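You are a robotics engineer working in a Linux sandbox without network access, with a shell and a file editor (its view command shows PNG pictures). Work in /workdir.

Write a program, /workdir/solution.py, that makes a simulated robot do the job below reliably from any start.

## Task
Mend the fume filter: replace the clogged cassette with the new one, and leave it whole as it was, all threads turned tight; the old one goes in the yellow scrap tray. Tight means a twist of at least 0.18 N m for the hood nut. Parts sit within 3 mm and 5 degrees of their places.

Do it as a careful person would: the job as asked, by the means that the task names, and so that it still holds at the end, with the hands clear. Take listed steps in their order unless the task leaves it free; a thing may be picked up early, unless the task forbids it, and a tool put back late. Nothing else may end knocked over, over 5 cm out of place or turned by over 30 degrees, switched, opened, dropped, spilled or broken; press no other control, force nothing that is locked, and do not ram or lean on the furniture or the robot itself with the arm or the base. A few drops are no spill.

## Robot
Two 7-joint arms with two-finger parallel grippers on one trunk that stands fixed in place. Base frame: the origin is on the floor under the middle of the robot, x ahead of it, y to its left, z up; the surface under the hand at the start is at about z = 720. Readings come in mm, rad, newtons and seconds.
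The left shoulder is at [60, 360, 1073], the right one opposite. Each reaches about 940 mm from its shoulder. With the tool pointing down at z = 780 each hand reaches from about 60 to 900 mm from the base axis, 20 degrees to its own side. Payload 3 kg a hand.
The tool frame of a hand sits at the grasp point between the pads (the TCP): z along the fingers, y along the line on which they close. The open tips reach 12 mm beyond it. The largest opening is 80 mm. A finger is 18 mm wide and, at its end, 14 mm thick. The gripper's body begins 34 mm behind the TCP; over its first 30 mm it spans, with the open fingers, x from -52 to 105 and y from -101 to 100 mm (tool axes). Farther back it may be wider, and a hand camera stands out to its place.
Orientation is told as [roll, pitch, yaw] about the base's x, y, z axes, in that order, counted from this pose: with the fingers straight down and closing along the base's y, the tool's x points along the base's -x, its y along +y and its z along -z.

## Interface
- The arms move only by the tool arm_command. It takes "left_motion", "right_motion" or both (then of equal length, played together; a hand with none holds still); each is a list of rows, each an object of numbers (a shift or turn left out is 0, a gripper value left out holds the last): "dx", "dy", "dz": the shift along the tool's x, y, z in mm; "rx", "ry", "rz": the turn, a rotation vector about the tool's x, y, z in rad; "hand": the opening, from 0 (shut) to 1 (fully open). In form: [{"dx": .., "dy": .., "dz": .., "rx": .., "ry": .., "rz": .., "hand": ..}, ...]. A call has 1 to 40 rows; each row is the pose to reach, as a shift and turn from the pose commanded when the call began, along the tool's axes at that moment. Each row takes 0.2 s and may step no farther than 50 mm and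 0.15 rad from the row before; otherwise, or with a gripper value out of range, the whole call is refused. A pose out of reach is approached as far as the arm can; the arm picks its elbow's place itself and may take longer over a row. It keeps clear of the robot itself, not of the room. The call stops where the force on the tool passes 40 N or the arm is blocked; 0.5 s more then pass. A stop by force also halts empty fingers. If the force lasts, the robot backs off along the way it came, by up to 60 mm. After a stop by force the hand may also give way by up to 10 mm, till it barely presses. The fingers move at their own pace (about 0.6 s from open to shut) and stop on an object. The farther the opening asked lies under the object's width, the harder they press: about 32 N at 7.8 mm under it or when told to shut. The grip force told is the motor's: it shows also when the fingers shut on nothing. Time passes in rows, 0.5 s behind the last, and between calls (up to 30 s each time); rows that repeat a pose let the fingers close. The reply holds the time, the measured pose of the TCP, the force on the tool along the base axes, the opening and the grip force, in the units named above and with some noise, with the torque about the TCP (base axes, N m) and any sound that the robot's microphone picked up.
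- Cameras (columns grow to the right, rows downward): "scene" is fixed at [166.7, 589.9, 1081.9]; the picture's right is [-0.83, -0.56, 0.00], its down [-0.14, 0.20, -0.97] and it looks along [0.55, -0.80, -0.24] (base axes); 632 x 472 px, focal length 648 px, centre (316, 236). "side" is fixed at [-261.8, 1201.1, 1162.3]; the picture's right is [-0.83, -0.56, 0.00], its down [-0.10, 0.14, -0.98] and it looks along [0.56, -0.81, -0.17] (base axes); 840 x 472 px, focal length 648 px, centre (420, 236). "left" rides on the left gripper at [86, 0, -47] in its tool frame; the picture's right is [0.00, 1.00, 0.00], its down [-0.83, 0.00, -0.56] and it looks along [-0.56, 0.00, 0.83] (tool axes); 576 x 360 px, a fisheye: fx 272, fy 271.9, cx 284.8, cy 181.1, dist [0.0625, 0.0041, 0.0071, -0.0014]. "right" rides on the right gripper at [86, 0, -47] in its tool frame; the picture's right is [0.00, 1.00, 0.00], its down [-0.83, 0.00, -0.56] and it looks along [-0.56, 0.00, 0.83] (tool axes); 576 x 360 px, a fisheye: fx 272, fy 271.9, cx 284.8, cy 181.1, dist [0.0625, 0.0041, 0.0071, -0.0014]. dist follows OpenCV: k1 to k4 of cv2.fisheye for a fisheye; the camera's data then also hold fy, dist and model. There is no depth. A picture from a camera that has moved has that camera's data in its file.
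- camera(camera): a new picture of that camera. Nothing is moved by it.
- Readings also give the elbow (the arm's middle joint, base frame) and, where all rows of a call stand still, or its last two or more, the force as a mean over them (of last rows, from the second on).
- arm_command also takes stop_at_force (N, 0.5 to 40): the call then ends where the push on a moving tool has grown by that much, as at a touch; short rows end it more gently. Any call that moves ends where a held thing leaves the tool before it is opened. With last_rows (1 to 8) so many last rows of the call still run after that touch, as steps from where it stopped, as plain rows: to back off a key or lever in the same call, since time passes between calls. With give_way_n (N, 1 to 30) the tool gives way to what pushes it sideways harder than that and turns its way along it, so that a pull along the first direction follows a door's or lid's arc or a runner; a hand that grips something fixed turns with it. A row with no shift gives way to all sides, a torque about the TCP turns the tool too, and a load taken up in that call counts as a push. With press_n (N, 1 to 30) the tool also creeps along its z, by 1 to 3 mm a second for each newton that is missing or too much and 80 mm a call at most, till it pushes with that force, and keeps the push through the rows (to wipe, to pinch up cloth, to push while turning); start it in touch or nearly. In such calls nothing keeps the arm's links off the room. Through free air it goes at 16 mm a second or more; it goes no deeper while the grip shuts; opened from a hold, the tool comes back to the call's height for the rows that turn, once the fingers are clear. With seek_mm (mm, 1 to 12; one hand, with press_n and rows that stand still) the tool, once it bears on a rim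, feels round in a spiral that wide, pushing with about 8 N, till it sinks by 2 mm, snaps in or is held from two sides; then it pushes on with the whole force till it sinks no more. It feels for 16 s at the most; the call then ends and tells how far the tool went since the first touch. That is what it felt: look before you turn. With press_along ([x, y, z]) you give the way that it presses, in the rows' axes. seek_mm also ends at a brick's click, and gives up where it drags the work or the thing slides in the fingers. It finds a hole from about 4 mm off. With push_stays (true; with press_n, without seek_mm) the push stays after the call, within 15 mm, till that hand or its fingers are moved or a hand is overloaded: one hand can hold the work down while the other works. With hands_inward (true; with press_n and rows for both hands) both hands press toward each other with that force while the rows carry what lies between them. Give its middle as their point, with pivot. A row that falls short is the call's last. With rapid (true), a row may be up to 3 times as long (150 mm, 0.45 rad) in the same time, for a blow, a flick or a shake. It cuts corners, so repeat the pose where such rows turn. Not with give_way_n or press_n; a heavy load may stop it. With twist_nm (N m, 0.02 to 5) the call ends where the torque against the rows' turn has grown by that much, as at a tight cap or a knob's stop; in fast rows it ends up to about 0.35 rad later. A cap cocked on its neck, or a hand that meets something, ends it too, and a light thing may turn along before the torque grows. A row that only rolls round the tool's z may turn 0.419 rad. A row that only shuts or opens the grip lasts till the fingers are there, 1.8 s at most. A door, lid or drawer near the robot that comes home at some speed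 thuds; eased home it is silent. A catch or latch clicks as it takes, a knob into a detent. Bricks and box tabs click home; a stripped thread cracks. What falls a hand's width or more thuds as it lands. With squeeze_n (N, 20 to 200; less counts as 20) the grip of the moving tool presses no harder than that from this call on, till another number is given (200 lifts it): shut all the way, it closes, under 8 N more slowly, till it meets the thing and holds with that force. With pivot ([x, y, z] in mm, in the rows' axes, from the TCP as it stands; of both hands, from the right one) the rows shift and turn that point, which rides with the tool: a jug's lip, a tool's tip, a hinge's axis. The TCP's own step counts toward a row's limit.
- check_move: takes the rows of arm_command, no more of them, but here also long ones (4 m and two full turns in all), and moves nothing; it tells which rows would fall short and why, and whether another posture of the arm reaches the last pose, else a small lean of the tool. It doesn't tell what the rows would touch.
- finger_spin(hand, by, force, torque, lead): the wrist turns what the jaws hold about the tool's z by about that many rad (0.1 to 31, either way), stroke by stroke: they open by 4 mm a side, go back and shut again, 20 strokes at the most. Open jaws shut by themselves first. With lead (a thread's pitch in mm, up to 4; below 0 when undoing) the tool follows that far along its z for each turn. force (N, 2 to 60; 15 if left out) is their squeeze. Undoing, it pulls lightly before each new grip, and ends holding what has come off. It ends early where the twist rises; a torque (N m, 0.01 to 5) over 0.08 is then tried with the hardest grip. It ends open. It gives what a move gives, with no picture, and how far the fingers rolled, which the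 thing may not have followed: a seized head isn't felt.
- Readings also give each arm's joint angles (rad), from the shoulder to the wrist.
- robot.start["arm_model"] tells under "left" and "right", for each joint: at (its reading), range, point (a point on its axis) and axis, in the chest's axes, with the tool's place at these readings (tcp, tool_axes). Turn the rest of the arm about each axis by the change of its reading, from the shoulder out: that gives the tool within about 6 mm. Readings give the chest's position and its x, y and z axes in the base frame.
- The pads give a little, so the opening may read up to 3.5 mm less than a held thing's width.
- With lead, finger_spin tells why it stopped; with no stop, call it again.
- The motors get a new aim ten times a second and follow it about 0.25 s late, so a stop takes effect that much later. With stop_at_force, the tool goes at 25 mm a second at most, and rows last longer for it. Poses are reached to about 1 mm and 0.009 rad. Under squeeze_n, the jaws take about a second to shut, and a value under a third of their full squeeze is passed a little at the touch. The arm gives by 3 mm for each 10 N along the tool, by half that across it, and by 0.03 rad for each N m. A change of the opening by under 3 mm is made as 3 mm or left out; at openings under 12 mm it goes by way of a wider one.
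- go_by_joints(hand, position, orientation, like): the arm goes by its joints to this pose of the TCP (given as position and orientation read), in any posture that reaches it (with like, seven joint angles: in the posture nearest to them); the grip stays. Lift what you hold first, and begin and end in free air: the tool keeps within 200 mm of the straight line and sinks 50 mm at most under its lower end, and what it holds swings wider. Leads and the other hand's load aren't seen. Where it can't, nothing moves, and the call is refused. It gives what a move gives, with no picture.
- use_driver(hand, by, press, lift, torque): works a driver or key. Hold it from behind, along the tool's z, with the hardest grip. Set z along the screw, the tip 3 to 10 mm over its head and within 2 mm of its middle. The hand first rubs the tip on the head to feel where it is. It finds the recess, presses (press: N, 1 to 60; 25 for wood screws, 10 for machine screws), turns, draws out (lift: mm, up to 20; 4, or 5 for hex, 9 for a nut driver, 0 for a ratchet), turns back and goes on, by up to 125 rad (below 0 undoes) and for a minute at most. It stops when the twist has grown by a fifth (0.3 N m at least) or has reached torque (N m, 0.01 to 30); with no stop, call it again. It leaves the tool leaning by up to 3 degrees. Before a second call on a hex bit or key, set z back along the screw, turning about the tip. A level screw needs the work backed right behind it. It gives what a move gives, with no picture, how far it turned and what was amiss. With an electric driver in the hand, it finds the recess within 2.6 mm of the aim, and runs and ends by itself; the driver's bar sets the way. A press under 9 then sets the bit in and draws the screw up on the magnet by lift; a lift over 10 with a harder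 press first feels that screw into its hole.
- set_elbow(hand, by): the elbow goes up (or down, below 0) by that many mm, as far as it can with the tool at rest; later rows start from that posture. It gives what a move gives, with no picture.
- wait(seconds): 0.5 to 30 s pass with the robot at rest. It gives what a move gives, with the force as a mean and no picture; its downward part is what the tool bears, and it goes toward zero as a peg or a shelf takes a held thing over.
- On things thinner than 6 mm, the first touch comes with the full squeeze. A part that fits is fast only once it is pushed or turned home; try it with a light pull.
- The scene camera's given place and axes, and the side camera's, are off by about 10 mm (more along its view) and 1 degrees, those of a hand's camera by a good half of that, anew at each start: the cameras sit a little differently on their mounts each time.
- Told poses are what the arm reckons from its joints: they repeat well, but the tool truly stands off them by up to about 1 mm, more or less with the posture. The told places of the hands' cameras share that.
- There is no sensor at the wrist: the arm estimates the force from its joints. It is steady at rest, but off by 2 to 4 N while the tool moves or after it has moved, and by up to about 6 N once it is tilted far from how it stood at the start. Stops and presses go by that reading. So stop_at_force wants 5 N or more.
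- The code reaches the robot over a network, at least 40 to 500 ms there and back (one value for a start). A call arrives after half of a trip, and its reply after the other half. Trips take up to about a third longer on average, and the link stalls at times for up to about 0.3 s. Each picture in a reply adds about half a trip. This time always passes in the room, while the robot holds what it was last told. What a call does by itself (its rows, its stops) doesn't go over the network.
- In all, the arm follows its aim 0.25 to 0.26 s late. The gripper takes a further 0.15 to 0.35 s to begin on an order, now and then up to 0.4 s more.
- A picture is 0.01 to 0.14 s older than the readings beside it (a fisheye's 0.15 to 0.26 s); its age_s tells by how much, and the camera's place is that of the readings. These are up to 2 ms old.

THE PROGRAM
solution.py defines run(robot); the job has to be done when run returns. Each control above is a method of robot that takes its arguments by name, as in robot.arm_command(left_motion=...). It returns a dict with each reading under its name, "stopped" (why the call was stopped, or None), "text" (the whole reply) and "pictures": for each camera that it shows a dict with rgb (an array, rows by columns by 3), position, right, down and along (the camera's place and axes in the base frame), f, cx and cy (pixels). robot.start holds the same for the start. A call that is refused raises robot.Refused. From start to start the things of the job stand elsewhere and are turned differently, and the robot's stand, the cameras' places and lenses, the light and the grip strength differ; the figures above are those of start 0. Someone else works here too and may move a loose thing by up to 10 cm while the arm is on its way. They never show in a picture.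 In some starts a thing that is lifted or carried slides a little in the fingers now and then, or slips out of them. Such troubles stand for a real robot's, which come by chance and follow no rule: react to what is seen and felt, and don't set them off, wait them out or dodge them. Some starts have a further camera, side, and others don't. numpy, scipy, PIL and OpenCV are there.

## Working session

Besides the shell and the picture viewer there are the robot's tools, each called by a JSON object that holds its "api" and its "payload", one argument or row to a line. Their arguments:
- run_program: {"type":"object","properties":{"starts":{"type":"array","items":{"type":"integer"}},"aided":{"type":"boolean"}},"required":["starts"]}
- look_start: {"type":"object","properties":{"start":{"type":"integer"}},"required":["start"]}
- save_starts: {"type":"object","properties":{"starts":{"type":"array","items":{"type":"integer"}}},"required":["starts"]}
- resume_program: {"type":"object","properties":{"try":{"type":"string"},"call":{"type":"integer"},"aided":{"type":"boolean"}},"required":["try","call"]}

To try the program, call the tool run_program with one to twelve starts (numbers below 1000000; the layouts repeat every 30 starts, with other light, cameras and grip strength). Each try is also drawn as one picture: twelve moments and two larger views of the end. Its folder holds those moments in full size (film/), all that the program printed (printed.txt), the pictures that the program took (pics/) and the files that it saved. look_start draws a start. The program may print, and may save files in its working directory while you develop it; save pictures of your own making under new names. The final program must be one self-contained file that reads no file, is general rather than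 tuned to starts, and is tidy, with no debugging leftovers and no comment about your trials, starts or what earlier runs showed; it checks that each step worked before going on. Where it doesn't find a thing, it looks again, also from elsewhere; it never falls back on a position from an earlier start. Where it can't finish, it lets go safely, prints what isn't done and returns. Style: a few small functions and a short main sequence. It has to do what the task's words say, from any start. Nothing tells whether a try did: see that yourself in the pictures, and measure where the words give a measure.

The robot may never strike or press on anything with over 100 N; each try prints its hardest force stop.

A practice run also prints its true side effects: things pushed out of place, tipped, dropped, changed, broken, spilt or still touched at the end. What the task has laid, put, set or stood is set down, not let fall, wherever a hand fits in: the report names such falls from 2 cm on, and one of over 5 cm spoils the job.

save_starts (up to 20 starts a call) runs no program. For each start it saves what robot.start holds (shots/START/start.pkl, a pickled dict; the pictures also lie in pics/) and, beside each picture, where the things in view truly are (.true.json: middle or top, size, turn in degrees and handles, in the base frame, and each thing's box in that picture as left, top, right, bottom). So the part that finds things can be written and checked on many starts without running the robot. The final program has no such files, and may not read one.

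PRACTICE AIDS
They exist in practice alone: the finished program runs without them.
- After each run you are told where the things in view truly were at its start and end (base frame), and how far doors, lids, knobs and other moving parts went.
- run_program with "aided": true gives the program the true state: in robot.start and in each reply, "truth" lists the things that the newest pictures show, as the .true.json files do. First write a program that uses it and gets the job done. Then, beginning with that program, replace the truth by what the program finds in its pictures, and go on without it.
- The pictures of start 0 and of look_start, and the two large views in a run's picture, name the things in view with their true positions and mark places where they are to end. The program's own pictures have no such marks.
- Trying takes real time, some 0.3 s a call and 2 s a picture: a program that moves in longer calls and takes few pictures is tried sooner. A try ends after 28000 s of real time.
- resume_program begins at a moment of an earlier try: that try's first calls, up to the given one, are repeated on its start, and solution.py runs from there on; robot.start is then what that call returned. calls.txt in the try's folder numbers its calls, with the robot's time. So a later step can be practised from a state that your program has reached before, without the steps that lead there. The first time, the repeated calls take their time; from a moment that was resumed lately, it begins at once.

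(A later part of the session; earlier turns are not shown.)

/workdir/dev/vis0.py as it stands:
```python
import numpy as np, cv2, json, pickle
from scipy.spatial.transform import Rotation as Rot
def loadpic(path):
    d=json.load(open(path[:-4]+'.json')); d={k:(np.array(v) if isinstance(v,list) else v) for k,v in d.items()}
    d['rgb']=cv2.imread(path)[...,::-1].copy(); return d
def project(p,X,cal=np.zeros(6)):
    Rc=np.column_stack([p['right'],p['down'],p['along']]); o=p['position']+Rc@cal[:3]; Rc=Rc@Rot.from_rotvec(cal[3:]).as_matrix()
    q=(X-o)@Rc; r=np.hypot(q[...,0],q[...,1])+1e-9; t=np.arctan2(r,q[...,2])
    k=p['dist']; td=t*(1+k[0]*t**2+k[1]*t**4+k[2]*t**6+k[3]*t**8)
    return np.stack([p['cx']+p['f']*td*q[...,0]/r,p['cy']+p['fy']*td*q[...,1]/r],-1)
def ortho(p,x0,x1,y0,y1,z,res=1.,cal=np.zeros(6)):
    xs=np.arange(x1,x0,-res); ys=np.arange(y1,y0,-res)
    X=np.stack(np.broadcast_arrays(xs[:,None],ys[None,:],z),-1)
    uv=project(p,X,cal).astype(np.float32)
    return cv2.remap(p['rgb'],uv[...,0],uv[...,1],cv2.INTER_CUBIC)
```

```bash
cd /workdir; cat m.py; cat ov.py; python3 ov.py; ls runs/011_start0 runs/011_start0/pics; cat runs/011_start0/pics/*001*.json | head -60
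```

```text
import sys,cv2,numpy as np,glob
# m.py out ncols scale files...
out,nc,sc=sys.argv[1],int(sys.argv[2]),float(sys.argv[3])
ims=[]
for f in sys.argv[4:]:
    im=cv2.resize(cv2.imread(f),None,fx=sc,fy=sc,interpolation=cv2.INTER_CUBIC if sc>1 else cv2.INTER_AREA)
    cv2.putText(im,f.split('/')[-1][:-4],(5,16),0,0.5,(0,255,0),1); ims.append(im)
h=max(i.shape[0] for i in ims); w=max(i.shape[1] for i in ims)
ims=[cv2.copyMakeBorder(i,0,h-i.shape[0],0,w-i.shape[1],0) for i in ims]
while len(ims)%nc: ims.append(ims[0]*0)
cv2.imwrite(out,np.vstack([np.hstack(ims[i:i+nc]) for i in range(0,len(ims),nc)]))
import json,glob,pickle
for s in range(30):
    T={}
    for f in glob.glob(f'shots/{s}/pics/*.true.json'):
        for t in json.load(open(f))['things']:
            if 'centre' in t: T[(t['name'],tuple(t['centre']))]=t
    d=pickle.load(open(f'shots/{s}/start.pkl','rb'))
    print('---',s,list(d['pictures']),d['left_position'],d['right_position'],d['chest position'], d['pictures']['scene']['position'])
    for (n,c),t in sorted(T.items()):
        if ('rib' in n and 'comb' not in n) or n.split()[0] in ('carbon','fleece'): continue
        print('   ',n,c,t.get('size'),t.get('yaw'),t.get('tilt'),t.get('foot_top_z'))
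--- 0 ['scene', 'right', 'left', 'side'] [609.2, 220.2, 1049.4] [495.8, -281.9, 1046.2] [-0.0, 0.1, 1073.1] [ 166.7  589.9 1081.9]
    clogged cassette (725.0, -30.0, 800.0) [151.0, 56.0, 20.0] -90.0 0 [790.0, 810.0]
    hood nut (725.0, -96.0, 845.0) [26.0, 26.0, 15.0] -90.0 0 [838.0, 853.0]
    hood nut (725.0, 36.0, 845.0) [26.0, 26.0, 15.0] -90.0 0 [838.0, 853.0]
    inlet hood (725.0, -30.0, 847.0) [151.0, 56.0, 34.0] -90.0 0 [830.0, 864.0]
    leaflet (911.0, 250.0, 853.0) [420.0, 193.0, 265.0] 90.0 0 [720.0, 985.0]
    new cassette (634.0, 123.0, 730.0) [151.0, 56.0, 20.0] -175.0 0 [720.0, 740.0]
    rib comb (625.0, 430.0, 729.0) [190.0, 50.0, 18.0] -90.0 0 [720.0, 738.0]
    yellow scrap tray (700.0, -266.0, 732.0) [190.0, 100.0, 25.0] -88.0 0 [720.0, 745.0]
--- 1 ['scene', 'right', 'left', 'side'] [596.9, 259.6, 1126.8] [492.2, -272.1, 1110.0] [0.0, 0.1, 1073.0] [  44.4 -604.5 1152.8]
    clogged cassette (675.0, 20.0, 800.0) [151.0, 56.0, 20.0] -90.0 0 [790.0, 810.0]
    hood nut (675.0, -46.0, 845.0) [26.0, 26.0, 15.0] -90.0 0 [838.0, 853.0]
    hood nut (675.0, 86.0, 845.0) [26.0, 26.0, 15.0] -90.0 0 [838.0, 853.0]
    inlet hood (675.0, 20.0, 847.0) [151.0, 56.0, 34.0] -90.0 0 [830.0, 864.0]
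    leaflet (861.0, 300.0, 853.0) [420.0, 193.0, 265.0] 90.0 0 [720.0, 985.0]
    new cassette (573.0, 292.0, 730.0) [151.0, 56.0, 20.0] 136.0 0 [720.0, 740.0]
    vacuum former sheet frame (605.0, -680.0, 1023.0) None None None None
    yellow scrap tray (680.0, -214.0, 732.0) [190.0, 100.0, 25.0] -99.0 0 [720.0, 745.0]
--- 2 ['scene', 'right', 'left', 'side'] [641.1, 255.7, 1101.0] [495.2, -306.4, 1043.4] [-0.1, 0.1, 1072.8] [ 146.6  619.  1243.7]
    clogged cassette (725.0, -30.0, 800.0) [151.0, 56.0, 20.0] -90.0 0 [790.0, 810.0]
    hood nut (725.0, -96.0, 845.0) [26.0, 26.0, 15.0] -90.0 0 [838.0, 853.0]
    hood nut (725.0, 36.0, 845.0) [26.0, 26.0, 15.0] -90.0 0 [838.0, 853.0]
    inlet hood (725.0, -30.0, 847.0) [151.0, 56.0, 34.0] -90.0 0 [830.0, 864.0]
    leaflet (911.0, 250.0, 853.0) [420.0, 193.0, 265.0] 90.0 0 [720.0, 985.0]
    new cassette (621.0, 149.0, 730.0) [151.0, 56.0, 20.0] -98.0 0 [720.0, 740.0]
    rib comb (625.0, 430.0, 729.0) [190.0, 50.0, 18.0] -90.0 0 [720.0, 738.0]
    yellow scrap tray (607.0, -252.0, 732.0) [190.0, 100.0, 25.0] -95.0 0 [720.0, 745.0]
--- 3 ['scene', 'right', 'left', 'side'] [536.0, 349.7, 1048.6] [519.5, -140.8, 1056.9] [0.0, -0.2, 1073.1] [ 209.1 1055.5 1336.1]
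    clogged cassette (775.0, 120.0, 800.0) [151.0, 56.0, 20.0] -90.0 0 [790.0, 810.0]
    hood nut (775.0, 54.0, 845.0) [26.0, 26.0, 15.0] -90.0 0 [838.0, 853.0]
    hood nut (775.0, 186.0, 845.0) [26.0, 26.0, 15.0] -90.0 0 [838.0, 853.0]
    inlet hood (775.0, 120.0, 847.0) [151.0, 56.0, 34.0] -90.0 0 [830.0, 864.0]
    new cassette (715.0, 264.0, 730.0) [151.0, 56.0, 20.0] -6.0 0 [720.0, 740.0]
    rib comb (675.0, 580.0, 729.0) [190.0, 50.0, 18.0] -90.0 0 [720.0, 738.0]
    yellow scrap tray (725.0, -113.0, 732.0) [190.0, 100.0, 25.0] -87.0 0 [720.0, 745.0]
--- 4 ['scene', 'right', 'left', 'side'] [511.6, 182.6, 1091.3] [618.4, -289.8, 1129.1] [-0.1, -0.2, 1072.9] [ 164.9 -707.2 1160.9]
    clogged cassette (675.0, 20.0, 800.0) [151.0, 56.0, 20.0] -90.0 0 [790.0, 810.0]
    hood nut (675.0, -46.0, 845.0) [26.0, 26.0, 15.0] -90.0 0 [838.0, 853.0]
    hood nut (675.0, 86.0, 845.0) [26.0, 26.0, 15.0] -90.0 0 [838.0, 853.0]
    inlet hood (675.0, 20.0, 847.0) [151.0, 56.0, 34.0] -90.0 0 [830.0, 864.0]
    leaflet (859.0, -145.0, 853.0) [420.0, 193.0, 265.0] -90.0 0 [720.0, 985.0]
    new cassette (604.0, 214.0, 730.0) [151.0, 56.0, 20.0] 143.0 0 [720.0, 740.0]
    vacuum former sheet frame (605.0, -680.0, 1023.0) None None None None
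    yellow scrap tray (600.0, -201.0, 732.0) [190.0, 100.0, 25.0] -123.0 0 [720.0, 745.0]
--- 5 ['scene', 'right', 'left', 'side'] [509.4, 366.6, 1143.2] [595.0, -217.0, 1107.9] [-0.1, -0.0, 1073.2] [-121.2  793.7 1508.4]
    clogged cassette (725.0, 120.0, 800.0) [151.0, 56.0, 20.0] -90.0 0 [790.0, 810.0]
    hood nut (725.0, 54.0, 845.0) [26.0, 26.0, 15.0] -90.0 0 [838.0, 853.0]
    hood nut (725.0, 186.0, 845.0) [26.0, 26.0, 15.0] -90.0 0 [838.0, 853.0]
    inlet hood (725.0, 120.0, 847.0) [151.0, 56.0, 34.0] -90.0 0 [830.0, 864.0]
    new cassette (637.0, 270.0, 730.0) [151.0, 56.0, 20.0] -131.0 0 [720.0, 740.0]
    vacuum former sheet frame (655.0, -580.0, 1023.0) None None None None
    yellow scrap tray (632.0, -70.0, 732.0) [190.0, 100.0, 25.0] -75.0 0 [720.0, 745.0]
--- 6 ['scene', 'right', 'left', 'side'] [477.8, 267.5, 1095.8] [643.0, -196.9, 1090.9] [0.1, 0.2, 1072.9] [-112.9 1336.4 1705.7]
    clogged cassette (725.0, 120.0, 800.0) [151.0, 56.0, 20.0] -90.0 0 [790.0, 810.0]
    hood nut (725.0, 54.0, 845.0) [26.0, 26.0, 15.0] -90.0 0 [838.0, 853.0]
    hood nut (725.0, 186.0, 845.0) [26.0, 26.0, 15.0] -90.0 0 [838.0, 853.0]
    inlet hood (725.0, 120.0, 847.0) [151.0, 56.0, 34.0] -90.0 0 [830.0, 864.0]
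    leaflet (914.0, -38.0, 853.0) [420.0, 193.0, 265.0] -89.0 0 [720.0, 985.0]
    new cassette (636.0, 427.0, 730.0) [151.0, 56.0, 20.0] 8.0 0 [720.0, 740.0]
    vacuum former sheet frame (655.0, -580.0, 1023.0) None None None None
    yellow scrap tray (675.0, -84.0, 732.0) [190.0, 100.0, 25.0] -114.0 0 [720.0, 745.0]
--- 7 ['scene', 'right', 'left', 'side'] [541.3, 218.0, 1083.7] [490.4, -220.5, 1146.8] [-0.1, 0.0, 1073.0] [ 170.3 -671.8 1183.1]
    clogged cassette (675.0, 70.0, 800.0) [151.0, 56.0, 20.0] -90.0 0 [790.0, 810.0]
    hood nut (675.0, 4.0, 845.0) [26.0, 26.0, 15.0] -90.0 0 [838.0, 853.0]
    hood nut (675.0, 136.0, 845.0) [26.0, 26.0, 15.0] -90.0 0 [838.0, 853.0]
    inlet hood (675.0, 70.0, 847.0) [151.0, 56.0, 34.0] -90.0 0 [830.0, 864.0]
    new cassette (593.0, 247.0, 730.0) [151.0, 56.0, 20.0] -23.0 0 [720.0, 740.0]
    vacuum former sheet frame (605.0, -630.0, 1023.0) None None None None
    yellow scrap tray (565.0, -117.0, 732.0) [190.0, 100.0, 25.0] -114.0 0 [720.0, 745.0]
--- 8 ['scene', 'right', 'left', 'side'] [652.7, 231.2, 1084.7] [565.3, -319.6, 1115.2] [-0.1, -0.1, 1073.0] [ 238.8  782.  1178.2]
    clogged cassette (775.0, 20.0, 800.0) [151.0, 56.0, 20.0] -90.0 0 [790.0, 810.0]
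    hood nut (775.0, -46.0, 845.0) [26.0, 26.0, 15.0] -90.0 0 [838.0, 853.0]
    hood nut (775.0, 86.0, 845.0) [26.0, 26.0, 15.0] -90.0 0 [838.0, 853.0]
    inlet hood (775.0, 20.0, 847.0) [151.0, 56.0, 34.0] -90.0 0 [830.0, 864.0]
    leaflet (961.0, 300.0, 853.0) [420.0, 193.0, 265.0] 90.0 0 [720.0, 985.0]
    new cassette (792.0, 314.0, 730.0) [151.0, 56.0, 20.0] 88.0 0 [720.0, 740.0]
    rib comb (675.0, 480.0, 729.0) [190.0, 50.0, 18.0] -90.0 0 [720.0, 738.0]
    vacuum former sheet frame (705.0, -680.0, 1023.0) None None None None
    yellow scrap tray (653.0, -206.0, 732.0) [190.0, 100.0, 25.0] -108.0 0 [720.0, 745.0]
--- 9 ['scene', 'right', 'left', 'side'] [445.0, 323.3, 1067.7] [674.9, -169.3, 1108.7] [-0.1, -0.0, 1073.0] [ 269.6 -590.6 1278.1]
    clogged cassette (675.0, 120.0, 800.0) [151.0, 56.0, 20.0] -90.0 0 [790.0, 810.0]
    hood nut (675.0, 54.0, 845.0) [26.0, 26.0, 15.0] -90.0 0 [838.0, 853.0]
    hood nut (675.0, 186.0, 845.0) [26.0, 26.0, 15.0] -90.0 0 [838.0, 853.0]
    inlet hood (675.0, 120.0, 847.0) [151.0, 56.0, 34.0] -90.0 0 [830.0, 864.0]
    leaflet (852.0, -48.0, 853.0) [420.0, 193.0, 265.0] -90.0 0 [720.0, 985.0]
    new cassette (569.0, 407.0, 730.0) [151.0, 56.0, 20.0] 16.0 0 [720.0, 740.0]
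    rib comb (575.0, 580.0, 729.0) [190.0, 50.0, 18.0] -90.0 0 [720.0, 738.0]
    vacuum former sheet frame (605.0, -580.0, 1023.0) None None None None
    yellow scrap tray (635.0, -110.0, 732.0) [190.0, 100.0, 25.0] -87.0 0 [720.0, 745.0]
--- 10 ['scene', 'right', 'left', 'side'] [617.9, 299.9, 1106.2] [595.2, -229.2, 1065.5] [0.2, 0.0, 1073.1] [ 185.  -676.2 1248.9]
    clogged cassette (675.0, 70.0, 800.0) [151.0, 56.0, 20.0] -90.0 0 [790.0, 810.0]
    hood nut (675.0, 4.0, 845.0) [26.0, 26.0, 15.0] -90.0 0 [838.0, 853.0]
    hood nut (675.0, 136.0, 845.0) [26.0, 26.0, 15.0] -90.0 0 [838.0, 853.0]
    inlet hood (675.0, 70.0, 847.0) [151.0, 56.0, 34.0] -90.0 0 [830.0, 864.0]
    leaflet (859.0, -95.0, 853.0) [420.0, 193.0, 265.0] -90.0 0 [720.0, 985.0]
    leaflet (861.0, 350.0, 853.0) [420.0, 193.0, 265.0] 90.0 0 [720.0, 985.0]
    new cassette (609.0, 242.0, 730.0) [151.0, 56.0, 20.0] 165.0 0 [720.0, 740.0]
    rib comb (575.0, 530.0, 729.0) [190.0, 50.0, 18.0] -90.0 0 [720.0, 738.0]
    vacuum former sheet frame (605.0, -630.0, 1023.0) None None None None
    yellow scrap tray (537.0, -174.0, 732.0) [190.0, 100.0, 25.0] -98.0 0 [720.0, 745.0]
--- 11 ['scene', 'right', 'left', 'side'] [530.5, 269.0, 1137.1] [588.2, -198.8, 1090.5] [0.0, 0.0, 1073.0] [ 360.6  741.2 1211.5]
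    clogged cassette (775.0, 70.0, 800.0) [151.0, 56.0, 20.0] -90.0 0 [790.0, 810.0]
    hood nut (775.0, 4.0, 845.0) [26.0, 26.0, 15.0] -90.0 0 [838.0, 853.0]
    hood nut (775.0, 136.0, 845.0) [26.0, 26.0, 15.0] -90.0 0 [838.0, 853.0]
    inlet hood (775.0, 70.0, 847.0) [151.0, 56.0, 34.0] -90.0 0 [830.0, 864.0]
    new cassette (748.0, 282.0, 730.0) [151.0, 56.0, 20.0] -2.0 0 [720.0, 740.0]
    yellow scrap tray (752.0, -142.0, 732.0) [190.0, 100.0, 25.0] -60.0 0 [720.0, 745.0]
--- 12 ['scene', 'right', 'left', 'side'] [462.7, 232.0, 1134.6] [581.8, -263.4, 1099.7] [-0.1, 0.2, 1072.9] [ 171.   698.  1111.8]
    clogged cassette (775.0, 70.0, 800.0) [151.0, 56.0, 20.0] -90.0 0 [790.0, 810.0]
    hood nut (775.0, 4.0, 845.0) [26.0, 26.0, 15.0] -90.0 0 [838.0, 853.0]
    hood nut (775.0, 136.0, 845.0) [26.0, 26.0, 15.0] -90.0 0 [838.0, 853.0]
    inlet hood (775.0, 70.0, 847.0) [151.0, 56.0, 34.0] -90.0 0 [830.0, 864.0]
    new cassette (706.0, 301.0, 730.0) [151.0, 56.0, 20.0] -152.0 0 [720.0, 740.0]
    vacuum former sheet frame (705.0, -630.0, 1023.0) None None None None
    yellow scrap tray (720.0, -189.0, 732.0) [190.0, 100.0, 25.0] -92.0 0 [720.0, 745.0]
--- 13 ['scene', 'right', 'left', 'side'] [575.8, 250.8, 1138.4] [579.4, -357.3, 1112.0] [-0.1, -0.1, 1073.2] [ 121.5 -719.7 1187. ]
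    clogged cassette (725.0, -30.0, 800.0) [151.0, 56.0, 20.0] -90.0 0 [790.0, 810.0]
    hood nut (725.0, -96.0, 845.0) [26.0, 26.0, 15.0] -90.0 0 [838.0, 853.0]
    hood nut (725.0, 36.0, 845.0) [26.0, 26.0, 15.0] -90.0 0 [838.0, 853.0]
    inlet hood (725.0, -30.0, 847.0) [151.0, 56.0, 34.0] -90.0 0 [830.0, 864.0]
    new cassette (621.0, 136.0, 730.0) [151.0, 56.0, 20.0] 24.0 0 [720.0, 740.0]
    vacuum former sheet frame (655.0, -730.0, 1023.0) None None None None
    yellow scrap tray (602.0, -217.0, 732.0) [190.0, 100.0, 25.0] -95.0 0 [720.0, 745.0]
--- 14 ['scene', 'right', 'left', 'side'] [525.0, 412.9, 1123.9] [626.1, -88.2, 1122.4] [-0.0, -0.0, 1072.8] [ 170.   933.5 1154.2]
    clogged cassette (675.0, 170.0, 800.0) [151.0, 56.0, 20.0] -90.0 0 [790.0, 810.0]
    hood nut (675.0, 104.0, 845.0) [26.0, 26.0, 15.0] -90.0 0 [838.0, 853.0]
    hood nut (675.0, 236.0, 845.0) [26.0, 26.0, 15.0] -90.0 0 [838.0, 853.0]
    inlet hood (675.0, 170.0, 847.0) [151.0, 56.0, 34.0] -90.0 0 [830.0, 864.0]
    leaflet (844.0, 0.0, 853.0) [420.0, 193.0, 265.0] -91.0 0 [720.0, 985.0]
    new cassette (658.0, 455.0, 730.0) [151.0, 56.0, 20.0] 101.0 0 [720.0, 740.0]
    yellow scrap tray (629.0, -68.0, 732.0) [190.0, 100.0, 25.0] -65.0 0 [720.0, 745.0]
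--- 15 ['scene', 'right', 'left', 'side'] [530.4, 228.1, 1068.0] [569.2, -225.8, 1094.2] [0.0, -0.0, 1073.1] [  83.4 -640.3 1227.7]
    clogged cassette (675.0, 20.0, 800.0) [151.0, 56.0, 20.0] -90.0 0 [790.0, 810.0]
    hood nut (675.0, -46.0, 845.0) [26.0, 26.0, 15.0] -90.0 0 [838.0, 853.0]
    hood nut (675.0, 86.0, 845.0) [26.0, 26.0, 15.0] -90.0 0 [838.0, 853.0]
    inlet hood (675.0, 20.0, 847.0) [151.0, 56.0, 34.0] -90.0 0 [830.0, 864.0]
    leaflet (859.0, -140.0, 853.0) [420.0, 193.0, 265.0] -89.0 0 [720.0, 985.0]
    leaflet (861.0, 300.0, 853.0) [420.0, 193.0, 265.0] 90.0 0 [720.0, 985.0]
    new cassette (578.0, 231.0, 730.0) [151.0, 56.0, 20.0] 165.0 0 [720.0, 740.0]
    rib comb (575.0, 480.0, 729.0) [190.0, 50.0, 18.0] -90.0 0 [720.0, 738.0]
    yellow scrap tray (644.0, -232.0, 732.0) [190.0, 100.0, 25.0] -119.0 0 [720.0, 745.0]
--- 16 ['scene', 'right', 'left', 'side'] [536.9, 345.7, 1120.3] [557.5, -163.0, 1106.7] [0.1, -0.1, 1073.0] [ 124.3 -560.8 1188.9]
    clogged cassette (675.0, 120.0, 800.0) [151.0, 56.0, 20.0] -90.0 0 [790.0, 810.0]
    hood nut (675.0, 54.0, 845.0) [26.0, 26.0, 15.0] -90.0 0 [838.0, 853.0]
    hood nut (675.0, 186.0, 845.0) [26.0, 26.0, 15.0] -90.0 0 [838.0, 853.0]
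    inlet hood (675.0, 120.0, 847.0) [151.0, 56.0, 34.0] -90.0 0 [830.0, 864.0]
    leaflet (859.0, -39.0, 853.0) [420.0, 193.0, 265.0] -90.0 0 [720.0, 985.0]
    new cassette (593.0, 308.0, 730.0) [151.0, 56.0, 20.0] 37.0 0 [720.0, 740.0]
    vacuum former sheet frame (605.0, -580.0, 1023.0) None None None None
    yellow scrap tray (610.0, -87.0, 732.0) [190.0, 100.0, 25.0] -67.0 0 [720.0, 745.0]
--- 17 ['scene', 'right', 'left', 'side'] [500.6, 242.3, 1145.9] [644.4, -209.8, 1065.9] [-0.1, -0.1, 1072.9] [ -91.2  863.9 1254.5]
    clogged cassette (775.0, 70.0, 800.0) [151.0, 56.0, 20.0] -90.0 0 [790.0, 810.0]
    hood nut (775.0, 4.0, 845.0) [26.0, 26.0, 15.0] -90.0 0 [838.0, 853.0]
    hood nut (775.0, 136.0, 845.0) [26.0, 26.0, 15.0] -90.0 0 [838.0, 853.0]
    inlet hood (775.0, 70.0, 847.0) [151.0, 56.0, 34.0] -90.0 0 [830.0, 864.0]
    leaflet (965.0, -100.0, 853.0) [420.0, 193.0, 265.0] -90.0 0 [720.0, 985.0]
    new cassette (719.0, 246.0, 730.0) [151.0, 56.0, 20.0] -97.0 0 [720.0, 740.0]
    vacuum former sheet frame (705.0, -630.0, 1023.0) None None None None
    yellow scrap tray (780.0, -156.0, 732.0) [190.0, 100.0, 25.0] -85.0 0 [720.0, 745.0]
--- 18 ['scene', 'right', 'left', 'side'] [479.8, 202.1, 1088.8] [498.6, -172.7, 1093.9] [-0.0, 0.1, 1073.0] [ 172.4 -672.  1154.6]
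    clogged cassette (725.0, 20.0, 800.0) [151.0, 56.0, 20.0] -90.0 0 [790.0, 810.0]
    hood nut (725.0, -46.0, 845.0) [26.0, 26.0, 15.0] -90.0 0 [838.0, 853.0]
    hood nut (725.0, 86.0, 845.0) [26.0, 26.0, 15.0] -90.0 0 [838.0, 853.0]
    inlet hood (725.0, 20.0, 847.0) [151.0, 56.0, 34.0] -90.0 0 [830.0, 864.0]
    new cassette (611.0, 208.0, 730.0) [151.0, 56.0, 20.0] -174.0 0 [720.0, 740.0]
    yellow scrap tray (711.0, -225.0, 732.0) [190.0, 100.0, 25.0] -95.0 0 [720.0, 745.0]
--- 19 ['scene', 'right', 'left', 'side'] [579.5, 351.2, 1134.9] [567.9, -139.2, 1129.3] [-0.1, 0.2, 1073.1] [ 120.7  697.  1126. ]
    clogged cassette (725.0, 120.0, 800.0) [151.0, 56.0, 20.0] -90.0 0 [790.0, 810.0]
    hood nut (725.0, 54.0, 845.0) [26.0, 26.0, 15.0] -90.0 0 [838.0, 853.0]
    hood nut (725.0, 186.0, 845.0) [26.0, 26.0, 15.0] -90.0 0 [838.0, 853.0]
    inlet hood (725.0, 120.0, 847.0) [151.0, 56.0, 34.0] -90.0 0 [830.0, 864.0]
    new cassette (617.0, 255.0, 730.0) [151.0, 56.0, 20.0] 87.0 0 [720.0, 740.0]
    yellow scrap tray (697.0, -123.0, 732.0) [190.0, 100.0, 25.0] -107.0 0 [720.0, 745.0]
--- 20 ['scene', 'right', 'left', 'side'] [554.7, 208.5, 1105.3] [552.9, -297.8, 1140.9] [-0.0, 0.0, 1073.0] [ 273.3 -733.5 1273.8]
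    clogged cassette (775.0, -30.0, 800.0) [151.0, 56.0, 20.0] -90.0 0 [790.0, 810.0]
    hood nut (775.0, -96.0, 845.0) [26.0, 26.0, 15.0] -90.0 0 [838.0, 853.0]
    hood nut (775.0, 36.0, 845.0) [26.0, 26.0, 15.0] -90.0 0 [838.0, 853.0]
    inlet hood (775.0, -30.0, 847.0) [151.0, 56.0, 34.0] -90.0 0 [830.0, 864.0]
    new cassette (734.0, 196.0, 730.0) [151.0, 56.0, 20.0] 168.0 0 [720.0, 740.0]
    yellow scrap tray (669.0, -174.0, 732.0) [190.0, 100.0, 25.0] -70.0 0 [720.0, 745.0]
--- 21 ['scene', 'right', 'left', 'side'] [464.4, 254.2, 1074.3] [675.6, -146.5, 1048.5] [-0.1, -0.1, 1072.9] [ 154.7  866.1 1089.1]
    clogged cassette (825.0, 170.0, 800.0) [151.0, 56.0, 20.0] -90.0 0 [790.0, 810.0]
    hood nut (825.0, 104.0, 845.0) [26.0, 26.0, 15.0] -90.0 0 [838.0, 853.0]
    hood nut (825.0, 236.0, 845.0) [26.0, 26.0, 15.0] -90.0 0 [838.0, 853.0]
    inlet hood (825.0, 170.0, 847.0) [151.0, 56.0, 34.0] -90.0 0 [830.0, 864.0]
    leaflet (1009.0, 5.0, 853.0) [420.0, 193.0, 265.0] -90.0 0 [720.0, 985.0]
    new cassette (811.0, 479.0, 730.0) [151.0, 56.0, 20.0] -87.0 0 [720.0, 740.0]
    vacuum former sheet frame (755.0, -530.0, 1023.0) None None None None
    yellow scrap tray (723.0, -83.0, 732.0) [190.0, 100.0, 25.0] -102.0 0 [720.0, 745.0]
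--- 22 ['scene', 'right', 'left', 'side'] [477.0, 333.5, 1130.7] [571.4, -122.7, 1146.5] [0.1, -0.0, 1072.9] [ 212.8  764.4 1196.4]
    clogged cassette (725.0, 120.0, 800.0) [151.0, 56.0, 20.0] -90.0 0 [790.0, 810.0]
    hood nut (725.0, 54.0, 845.0) [26.0, 26.0, 15.0] -90.0 0 [838.0, 853.0]
    hood nut (725.0, 186.0, 845.0) [26.0, 26.0, 15.0] -90.0 0 [838.0, 853.0]
    inlet hood (725.0, 120.0, 847.0) [151.0, 56.0, 34.0] -90.0 0 [830.0, 864.0]
    new cassette (616.0, 304.0, 730.0) [151.0, 56.0, 20.0] 115.0 0 [720.0, 740.0]
    yellow scrap tray (675.0, -95.0, 732.0) [190.0, 100.0, 25.0] -91.0 0 [720.0, 745.0]
--- 23 ['scene', 'right', 'left', 'side'] [532.8, 414.5, 1087.8] [527.3, -125.6, 1071.2] [-0.0, 0.1, 1073.0] [ 142.8  796.5 1264.1]
    clogged cassette (725.0, 170.0, 800.0) [151.0, 56.0, 20.0] -90.0 0 [790.0, 810.0]
    hood nut (725.0, 104.0, 845.0) [26.0, 26.0, 15.0] -90.0 0 [838.0, 853.0]
    hood nut (725.0, 236.0, 845.0) [26.0, 26.0, 15.0] -90.0 0 [838.0, 853.0]
    inlet hood (725.0, 170.0, 847.0) [151.0, 56.0, 34.0] -90.0 0 [830.0, 864.0]
    new cassette (704.0, 419.0, 730.0) [151.0, 56.0, 20.0] 80.0 0 [720.0, 740.0]
    rib comb (625.0, 630.0, 729.0) [190.0, 50.0, 18.0] -90.0 0 [720.0, 738.0]
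    vacuum former sheet frame (655.0, -530.0, 1023.0) None None None None
    yellow scrap tray (692.0, -44.0, 732.0) [190.0, 100.0, 25.0] -103.0 0 [720.0, 745.0]
--- 24 ['scene', 'right', 'left', 'side'] [637.0, 213.2, 1064.7] [562.9, -301.2, 1078.6] [0.0, -0.0, 1073.0] [ 313.5 1090.6 1200.9]
    clogged cassette (775.0, 20.0, 800.0) [151.0, 56.0, 20.0] -90.0 0 [790.0, 810.0]
    hood nut (775.0, -46.0, 845.0) [26.0, 26.0, 15.0] -90.0 0 [838.0, 853.0]
    hood nut (775.0, 86.0, 845.0) [26.0, 26.0, 15.0] -90.0 0 [838.0, 853.0]
    inlet hood (775.0, 20.0, 847.0) [151.0, 56.0, 34.0] -90.0 0 [830.0, 864.0]
    leaflet (961.0, 300.0, 853.0) [420.0, 193.0, 265.0] 90.0 0 [720.0, 985.0]
    new cassette (717.0, 205.0, 730.0) [151.0, 56.0, 20.0] 77.0 0 [720.0, 740.0]
    rib comb (675.0, 480.0, 729.0) [190.0, 50.0, 18.0] -90.0 0 [720.0, 738.0]
    vacuum former sheet frame (705.0, -680.0, 1023.0) None None None None
    yellow scrap tray (661.0, -206.0, 732.0) [190.0, 100.0, 25.0] -117.0 0 [720.0, 745.0]
--- 25 ['scene', 'right', 'left', 'side'] [517.8, 213.6, 1087.9] [603.4, -156.6, 1047.6] [-0.0, -0.1, 1073.2] [ 206.7  704.8 1085.9]
    clogged cassette (775.0, 70.0, 800.0) [151.0, 56.0, 20.0] -90.0 0 [790.0, 810.0]
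    hood nut (775.0, 4.0, 845.0) [26.0, 26.0, 15.0] -90.0 0 [838.0, 853.0]
    hood nut (775.0, 136.0, 845.0) [26.0, 26.0, 15.0] -90.0 0 [838.0, 853.0]
    inlet hood (775.0, 70.0, 847.0) [151.0, 56.0, 34.0] -90.0 0 [830.0, 864.0]
    leaflet (961.0, -89.0, 853.0) [420.0, 193.0, 265.0] -88.0 0 [720.0, 985.0]
    new cassette (736.0, 299.0, 730.0) [151.0, 56.0, 20.0] 0.0 0 [720.0, 740.0]
    yellow scrap tray (722.0, -156.0, 732.0) [190.0, 100.0, 25.0] -124.0 0 [720.0, 745.0]
--- 26 ['scene', 'right', 'left', 'side'] [544.8, 347.0, 1062.7] [662.0, -160.5, 1095.6] [-0.0, 0.1, 1073.1] [ 362.7  845.6 1058.2]
    clogged cassette (825.0, 170.0, 800.0) [151.0, 56.0, 20.0] -90.0 0 [790.0, 810.0]
    hood nut (825.0, 104.0, 845.0) [26.0, 26.0, 15.0] -90.0 0 [838.0, 853.0]
    hood nut (825.0, 236.0, 845.0) [26.0, 26.0, 15.0] -90.0 0 [838.0, 853.0]
    inlet hood (825.0, 170.0, 847.0) [151.0, 56.0, 34.0] -90.0 0 [830.0, 864.0]
    new cassette (710.0, 334.0, 730.0) [151.0, 56.0, 20.0] -151.0 0 [720.0, 740.0]
    vacuum former sheet frame (755.0, -530.0, 1023.0) None None None None
    yellow scrap tray (740.0, -68.0, 732.0) [190.0, 100.0, 25.0] -114.0 0 [720.0, 745.0]
--- 27 ['scene', 'right', 'left', 'side'] [513.3, 270.2, 1043.8] [530.3, -194.2, 1125.5] [0.0, 0.1, 1073.0] [  73.7 -952.9 1291.2]
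    clogged cassette (725.0, 20.0, 800.0) [151.0, 56.0, 20.0] -90.0 0 [790.0, 810.0]
    hood nut (725.0, -46.0, 845.0) [26.0, 26.0, 15.0] -90.0 0 [838.0, 853.0]
    hood nut (725.0, 86.0, 845.0) [26.0, 26.0, 15.0] -90.0 0 [838.0, 853.0]
    inlet hood (725.0, 20.0, 847.0) [151.0, 56.0, 34.0] -90.0 0 [830.0, 864.0]
    new cassette (565.0, 29.0, 730.0) [151.0, 56.0, 20.0] -82.0 0 [720.0, 740.0]
    rib comb (625.0, 480.0, 729.0) [190.0, 50.0, 18.0] -90.0 0 [720.0, 738.0]
    yellow scrap tray (722.0, -185.0, 732.0) [190.0, 100.0, 25.0] -92.0 0 [720.0, 745.0]
--- 28 ['scene', 'right', 'left', 'side'] [472.1, 241.3, 1137.7] [607.9, -298.7, 1088.1] [0.0, -0.1, 1072.8] [ -75.9 -734.9 1501.3]
    clogged cassette (775.0, 20.0, 800.0) [151.0, 56.0, 20.0] -90.0 0 [790.0, 810.0]
    hood nut (775.0, -46.0, 845.0) [26.0, 26.0, 15.0] -90.0 0 [838.0, 853.0]
    hood nut (775.0, 86.0, 845.0) [26.0, 26.0, 15.0] -90.0 0 [838.0, 853.0]
    inlet hood (775.0, 20.0, 847.0) [151.0, 56.0, 34.0] -90.0 0 [830.0, 864.0]
    new cassette (703.0, 246.0, 730.0) [151.0, 56.0, 20.0] -130.0 0 [720.0, 740.0]
    vacuum former sheet frame (705.0, -680.0, 1023.0) None None None None
    yellow scrap tray (706.0, -182.0, 732.0) [190.0, 100.0, 25.0] -108.0 0 [720.0, 745.0]
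--- 29 ['scene', 'right', 'left', 'side'] [433.3, 349.9, 1135.9] [539.8, -108.0, 1086.6] [-0.1, -0.0, 1072.9] [ 308.3  838.9 1248.3]
    clogged cassette (775.0, 170.0, 800.0) [151.0, 56.0, 20.0] -90.0 0 [790.0, 810.0]
    hood nut (775.0, 104.0, 845.0) [26.0, 26.0, 15.0] -90.0 0 [838.0, 853.0]
    hood nut (775.0, 236.0, 845.0) [26.0, 26.0, 15.0] -90.0 0 [838.0, 853.0]
    inlet hood (775.0, 170.0, 847.0) [151.0, 56.0, 34.0] -90.0 0 [830.0, 864.0]
    new cassette (734.0, 344.0, 730.0) [151.0, 56.0, 20.0] 60.0 0 [720.0, 740.0]
    yellow scrap tray (678.0, -14.0, 732.0) [190.0, 100.0, 25.0] -81.0 0 [720.0, 745.0]
runs/011_start0:
calls.txt
film
film.png
pics
printed.txt
solution.py

runs/011_start0/pics:
000_left.json
000_left.png
000_right.json
000_right.png
000_scene.json
000_scene.png
000_side.json
000_side.png
003_left.json
003_left.png
006_left.json
006_left.png
008_left.json
008_left.png
011_left.json
011_left.png
013_left.json
013_left.png
015_left.json
015_left.png
018_left.json
018_left.png
021_left.json
021_left.png
026_right.json
026_right.png
029_right.json
029_right.png
031_right.json
031_right.png
033_right.json
033_right.png
036_right.json
036_right.png
038_right.json
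038_right.png
041_right.json
041_right.png
043_right.json
043_right.pngcat: 'runs/011_start0/pics/*001*.json': No such file or directory
```

```bash
cd /workdir; cat runs/011_start0/pics/006_left.json; python3 m.py v/a.png 4 0.8 runs/011_start0/pics/0[0-9][0-9]_left.png runs/011_start0/pics/0[0-9][0-9]_right.png; ls runs/004_start1/pics runs/005_start1/pics runs/006_start1/pics runs/007_start1/pics | grep png | tr '\n' ' '
```

```text
{"position": [651.1, -106.4, 967.2], "right": [-0.709, 0.7053, 0.0017], "down": [0.5834, 0.5851, 0.5634], "along": [0.3963, 0.4004, -0.8262], "f": 272.0, "cx": 284.8, "cy": 181.1, "fy": 271.9, "dist": [0.0625, 0.0041, 0.0071, -0.0014], "model": "fisheye", "age_s": 0.195}027_scene.png 030_left.png 033_left.png 035_left.png 037_left.png 038_scene.png 040_left.png 045_left.png 049_left.png 054_left.png 057_left.png 060_left.png 064_left.png 069_left.png 074_left.png 077_left.png 080_left.png 082_left.png 084_left.png 088_left.png 091_left.png 093_left.png 095_left.png 099_left.png 101_left.png 103_left.png 107_left.png 110_left.png 112_left.png 114_left.png 118_left.png 120_left.png 121_scene.png 123_left.png 125_left.png 213_left.png 215_left.png 224_left.png 227_left.png 235_left.png 239_left.png 244_left.png 246_left.png 248_left.png 250_left.png 253_left.png 256_left.png 259_left.png 263_left.png 265_left.png 269_left.png 271_left.png 275_left.png 277_left.png 
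```

View /workdir/v/a.png

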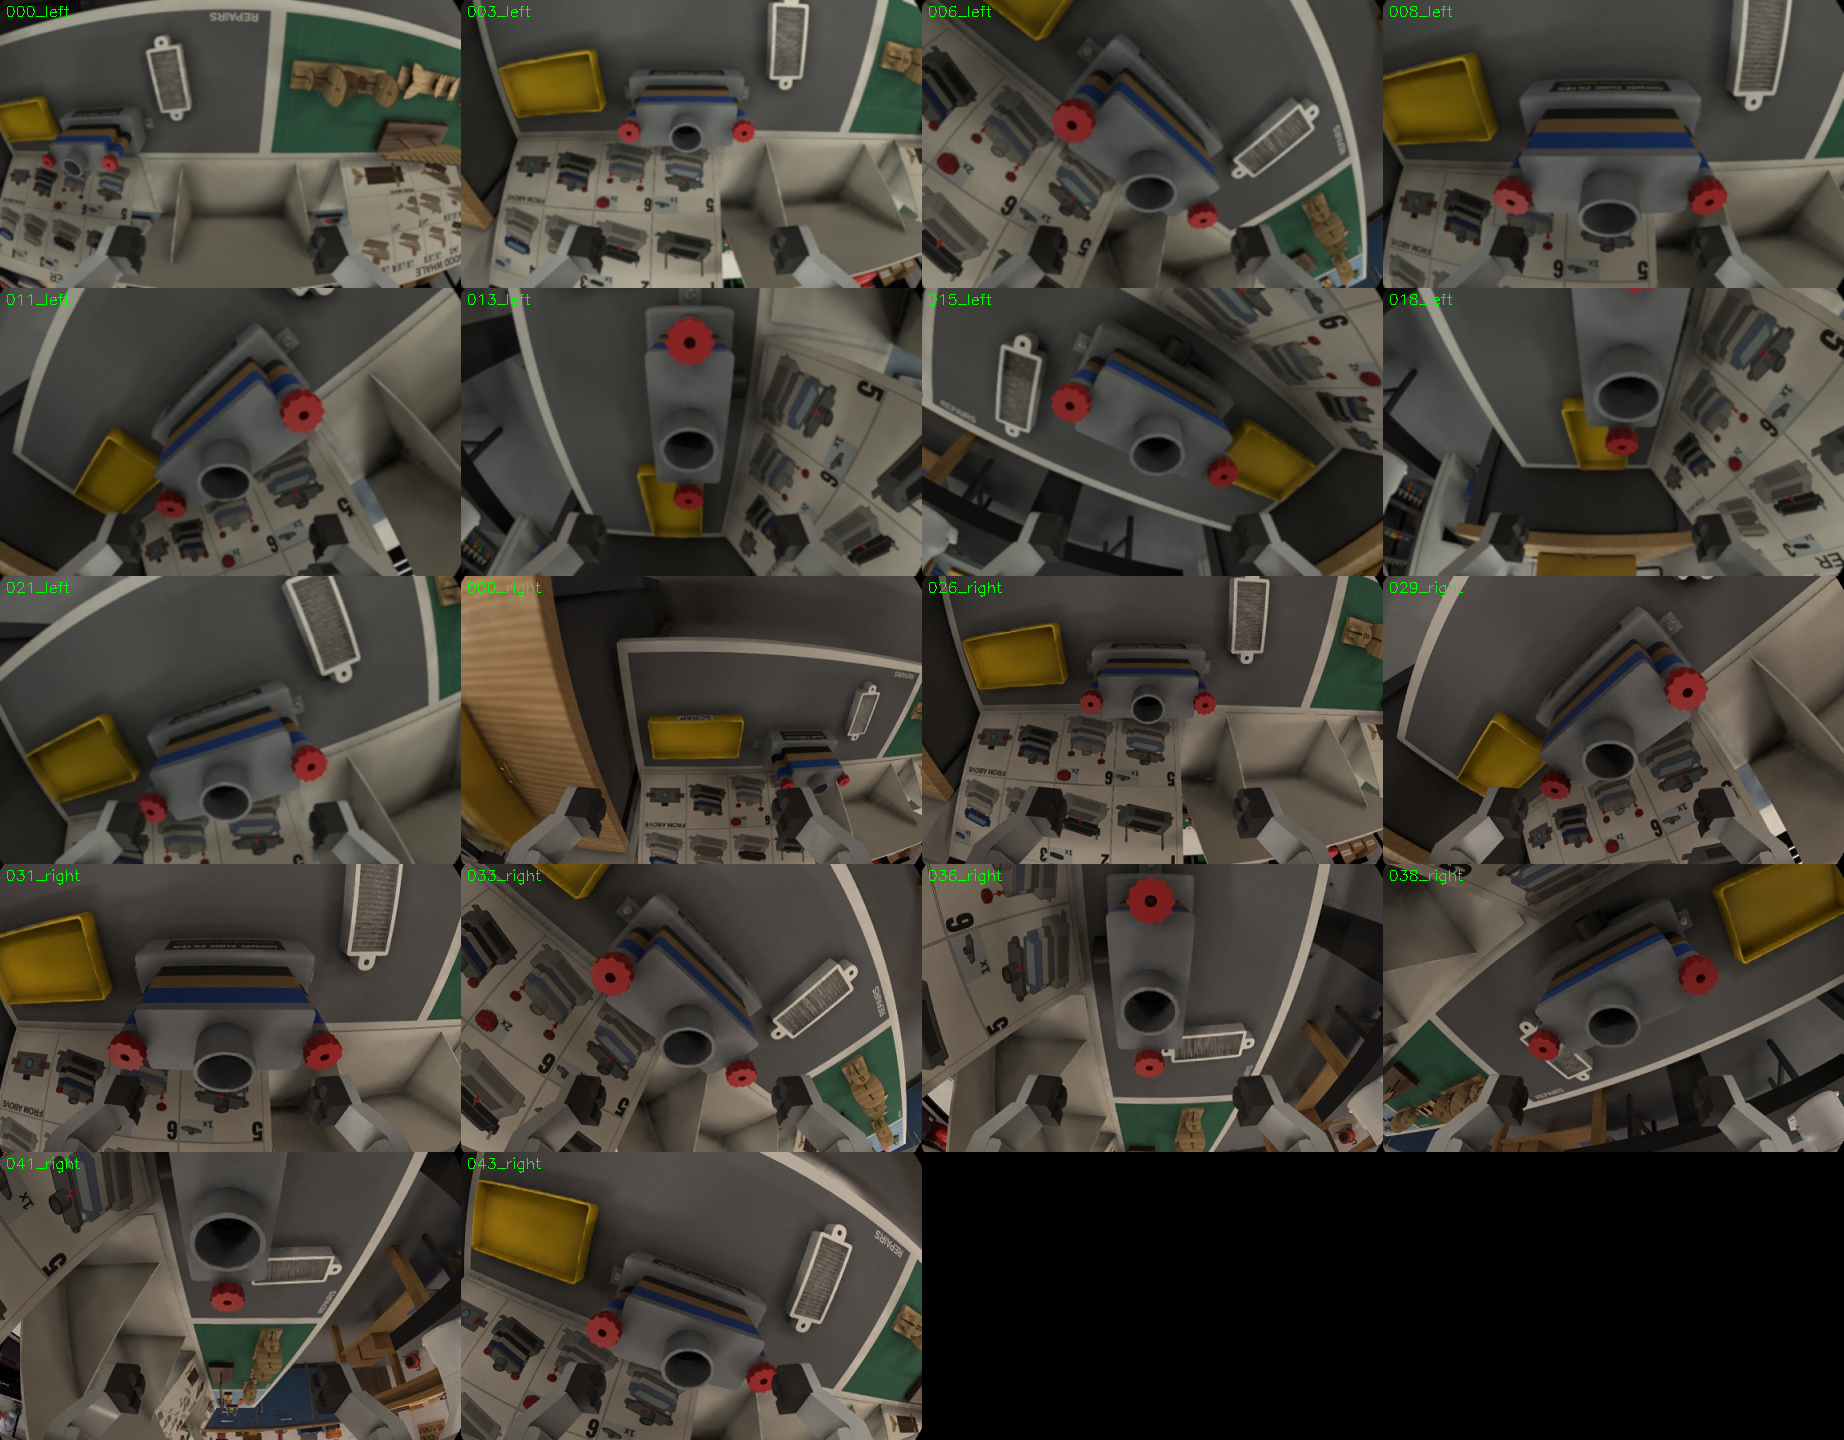

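```bash
cd /workdir; cat > t2.py <<'E'
import sys,glob; sys.path.insert(0,'dev')
from vis0 import *
C={0:(725,-30),3:(775,120),7:(675,70),21:(825,170)}
rows=[]
for s in (0,3,7,21):
  for side in ('left','right'):
    r=[]
    for f in sorted(glob.glob(f'runs/011_start{s}/pics/*_{side}.png'))[1:9]:
        p=loadpic(f); x,y=C[s]
        for d in (-66,66):
            r.append(ortho(p,x-26,x+26,y+d-26,y+d+26,853,0.5))
    while len(r)<16: r.append(r[0]*0)
    rows.append(np.hstack(r))
cv2.imwrite('v/a.png',np.vstack(rows)[...,::-1])
E
python3 t2.py
```

```text
(no output)
```

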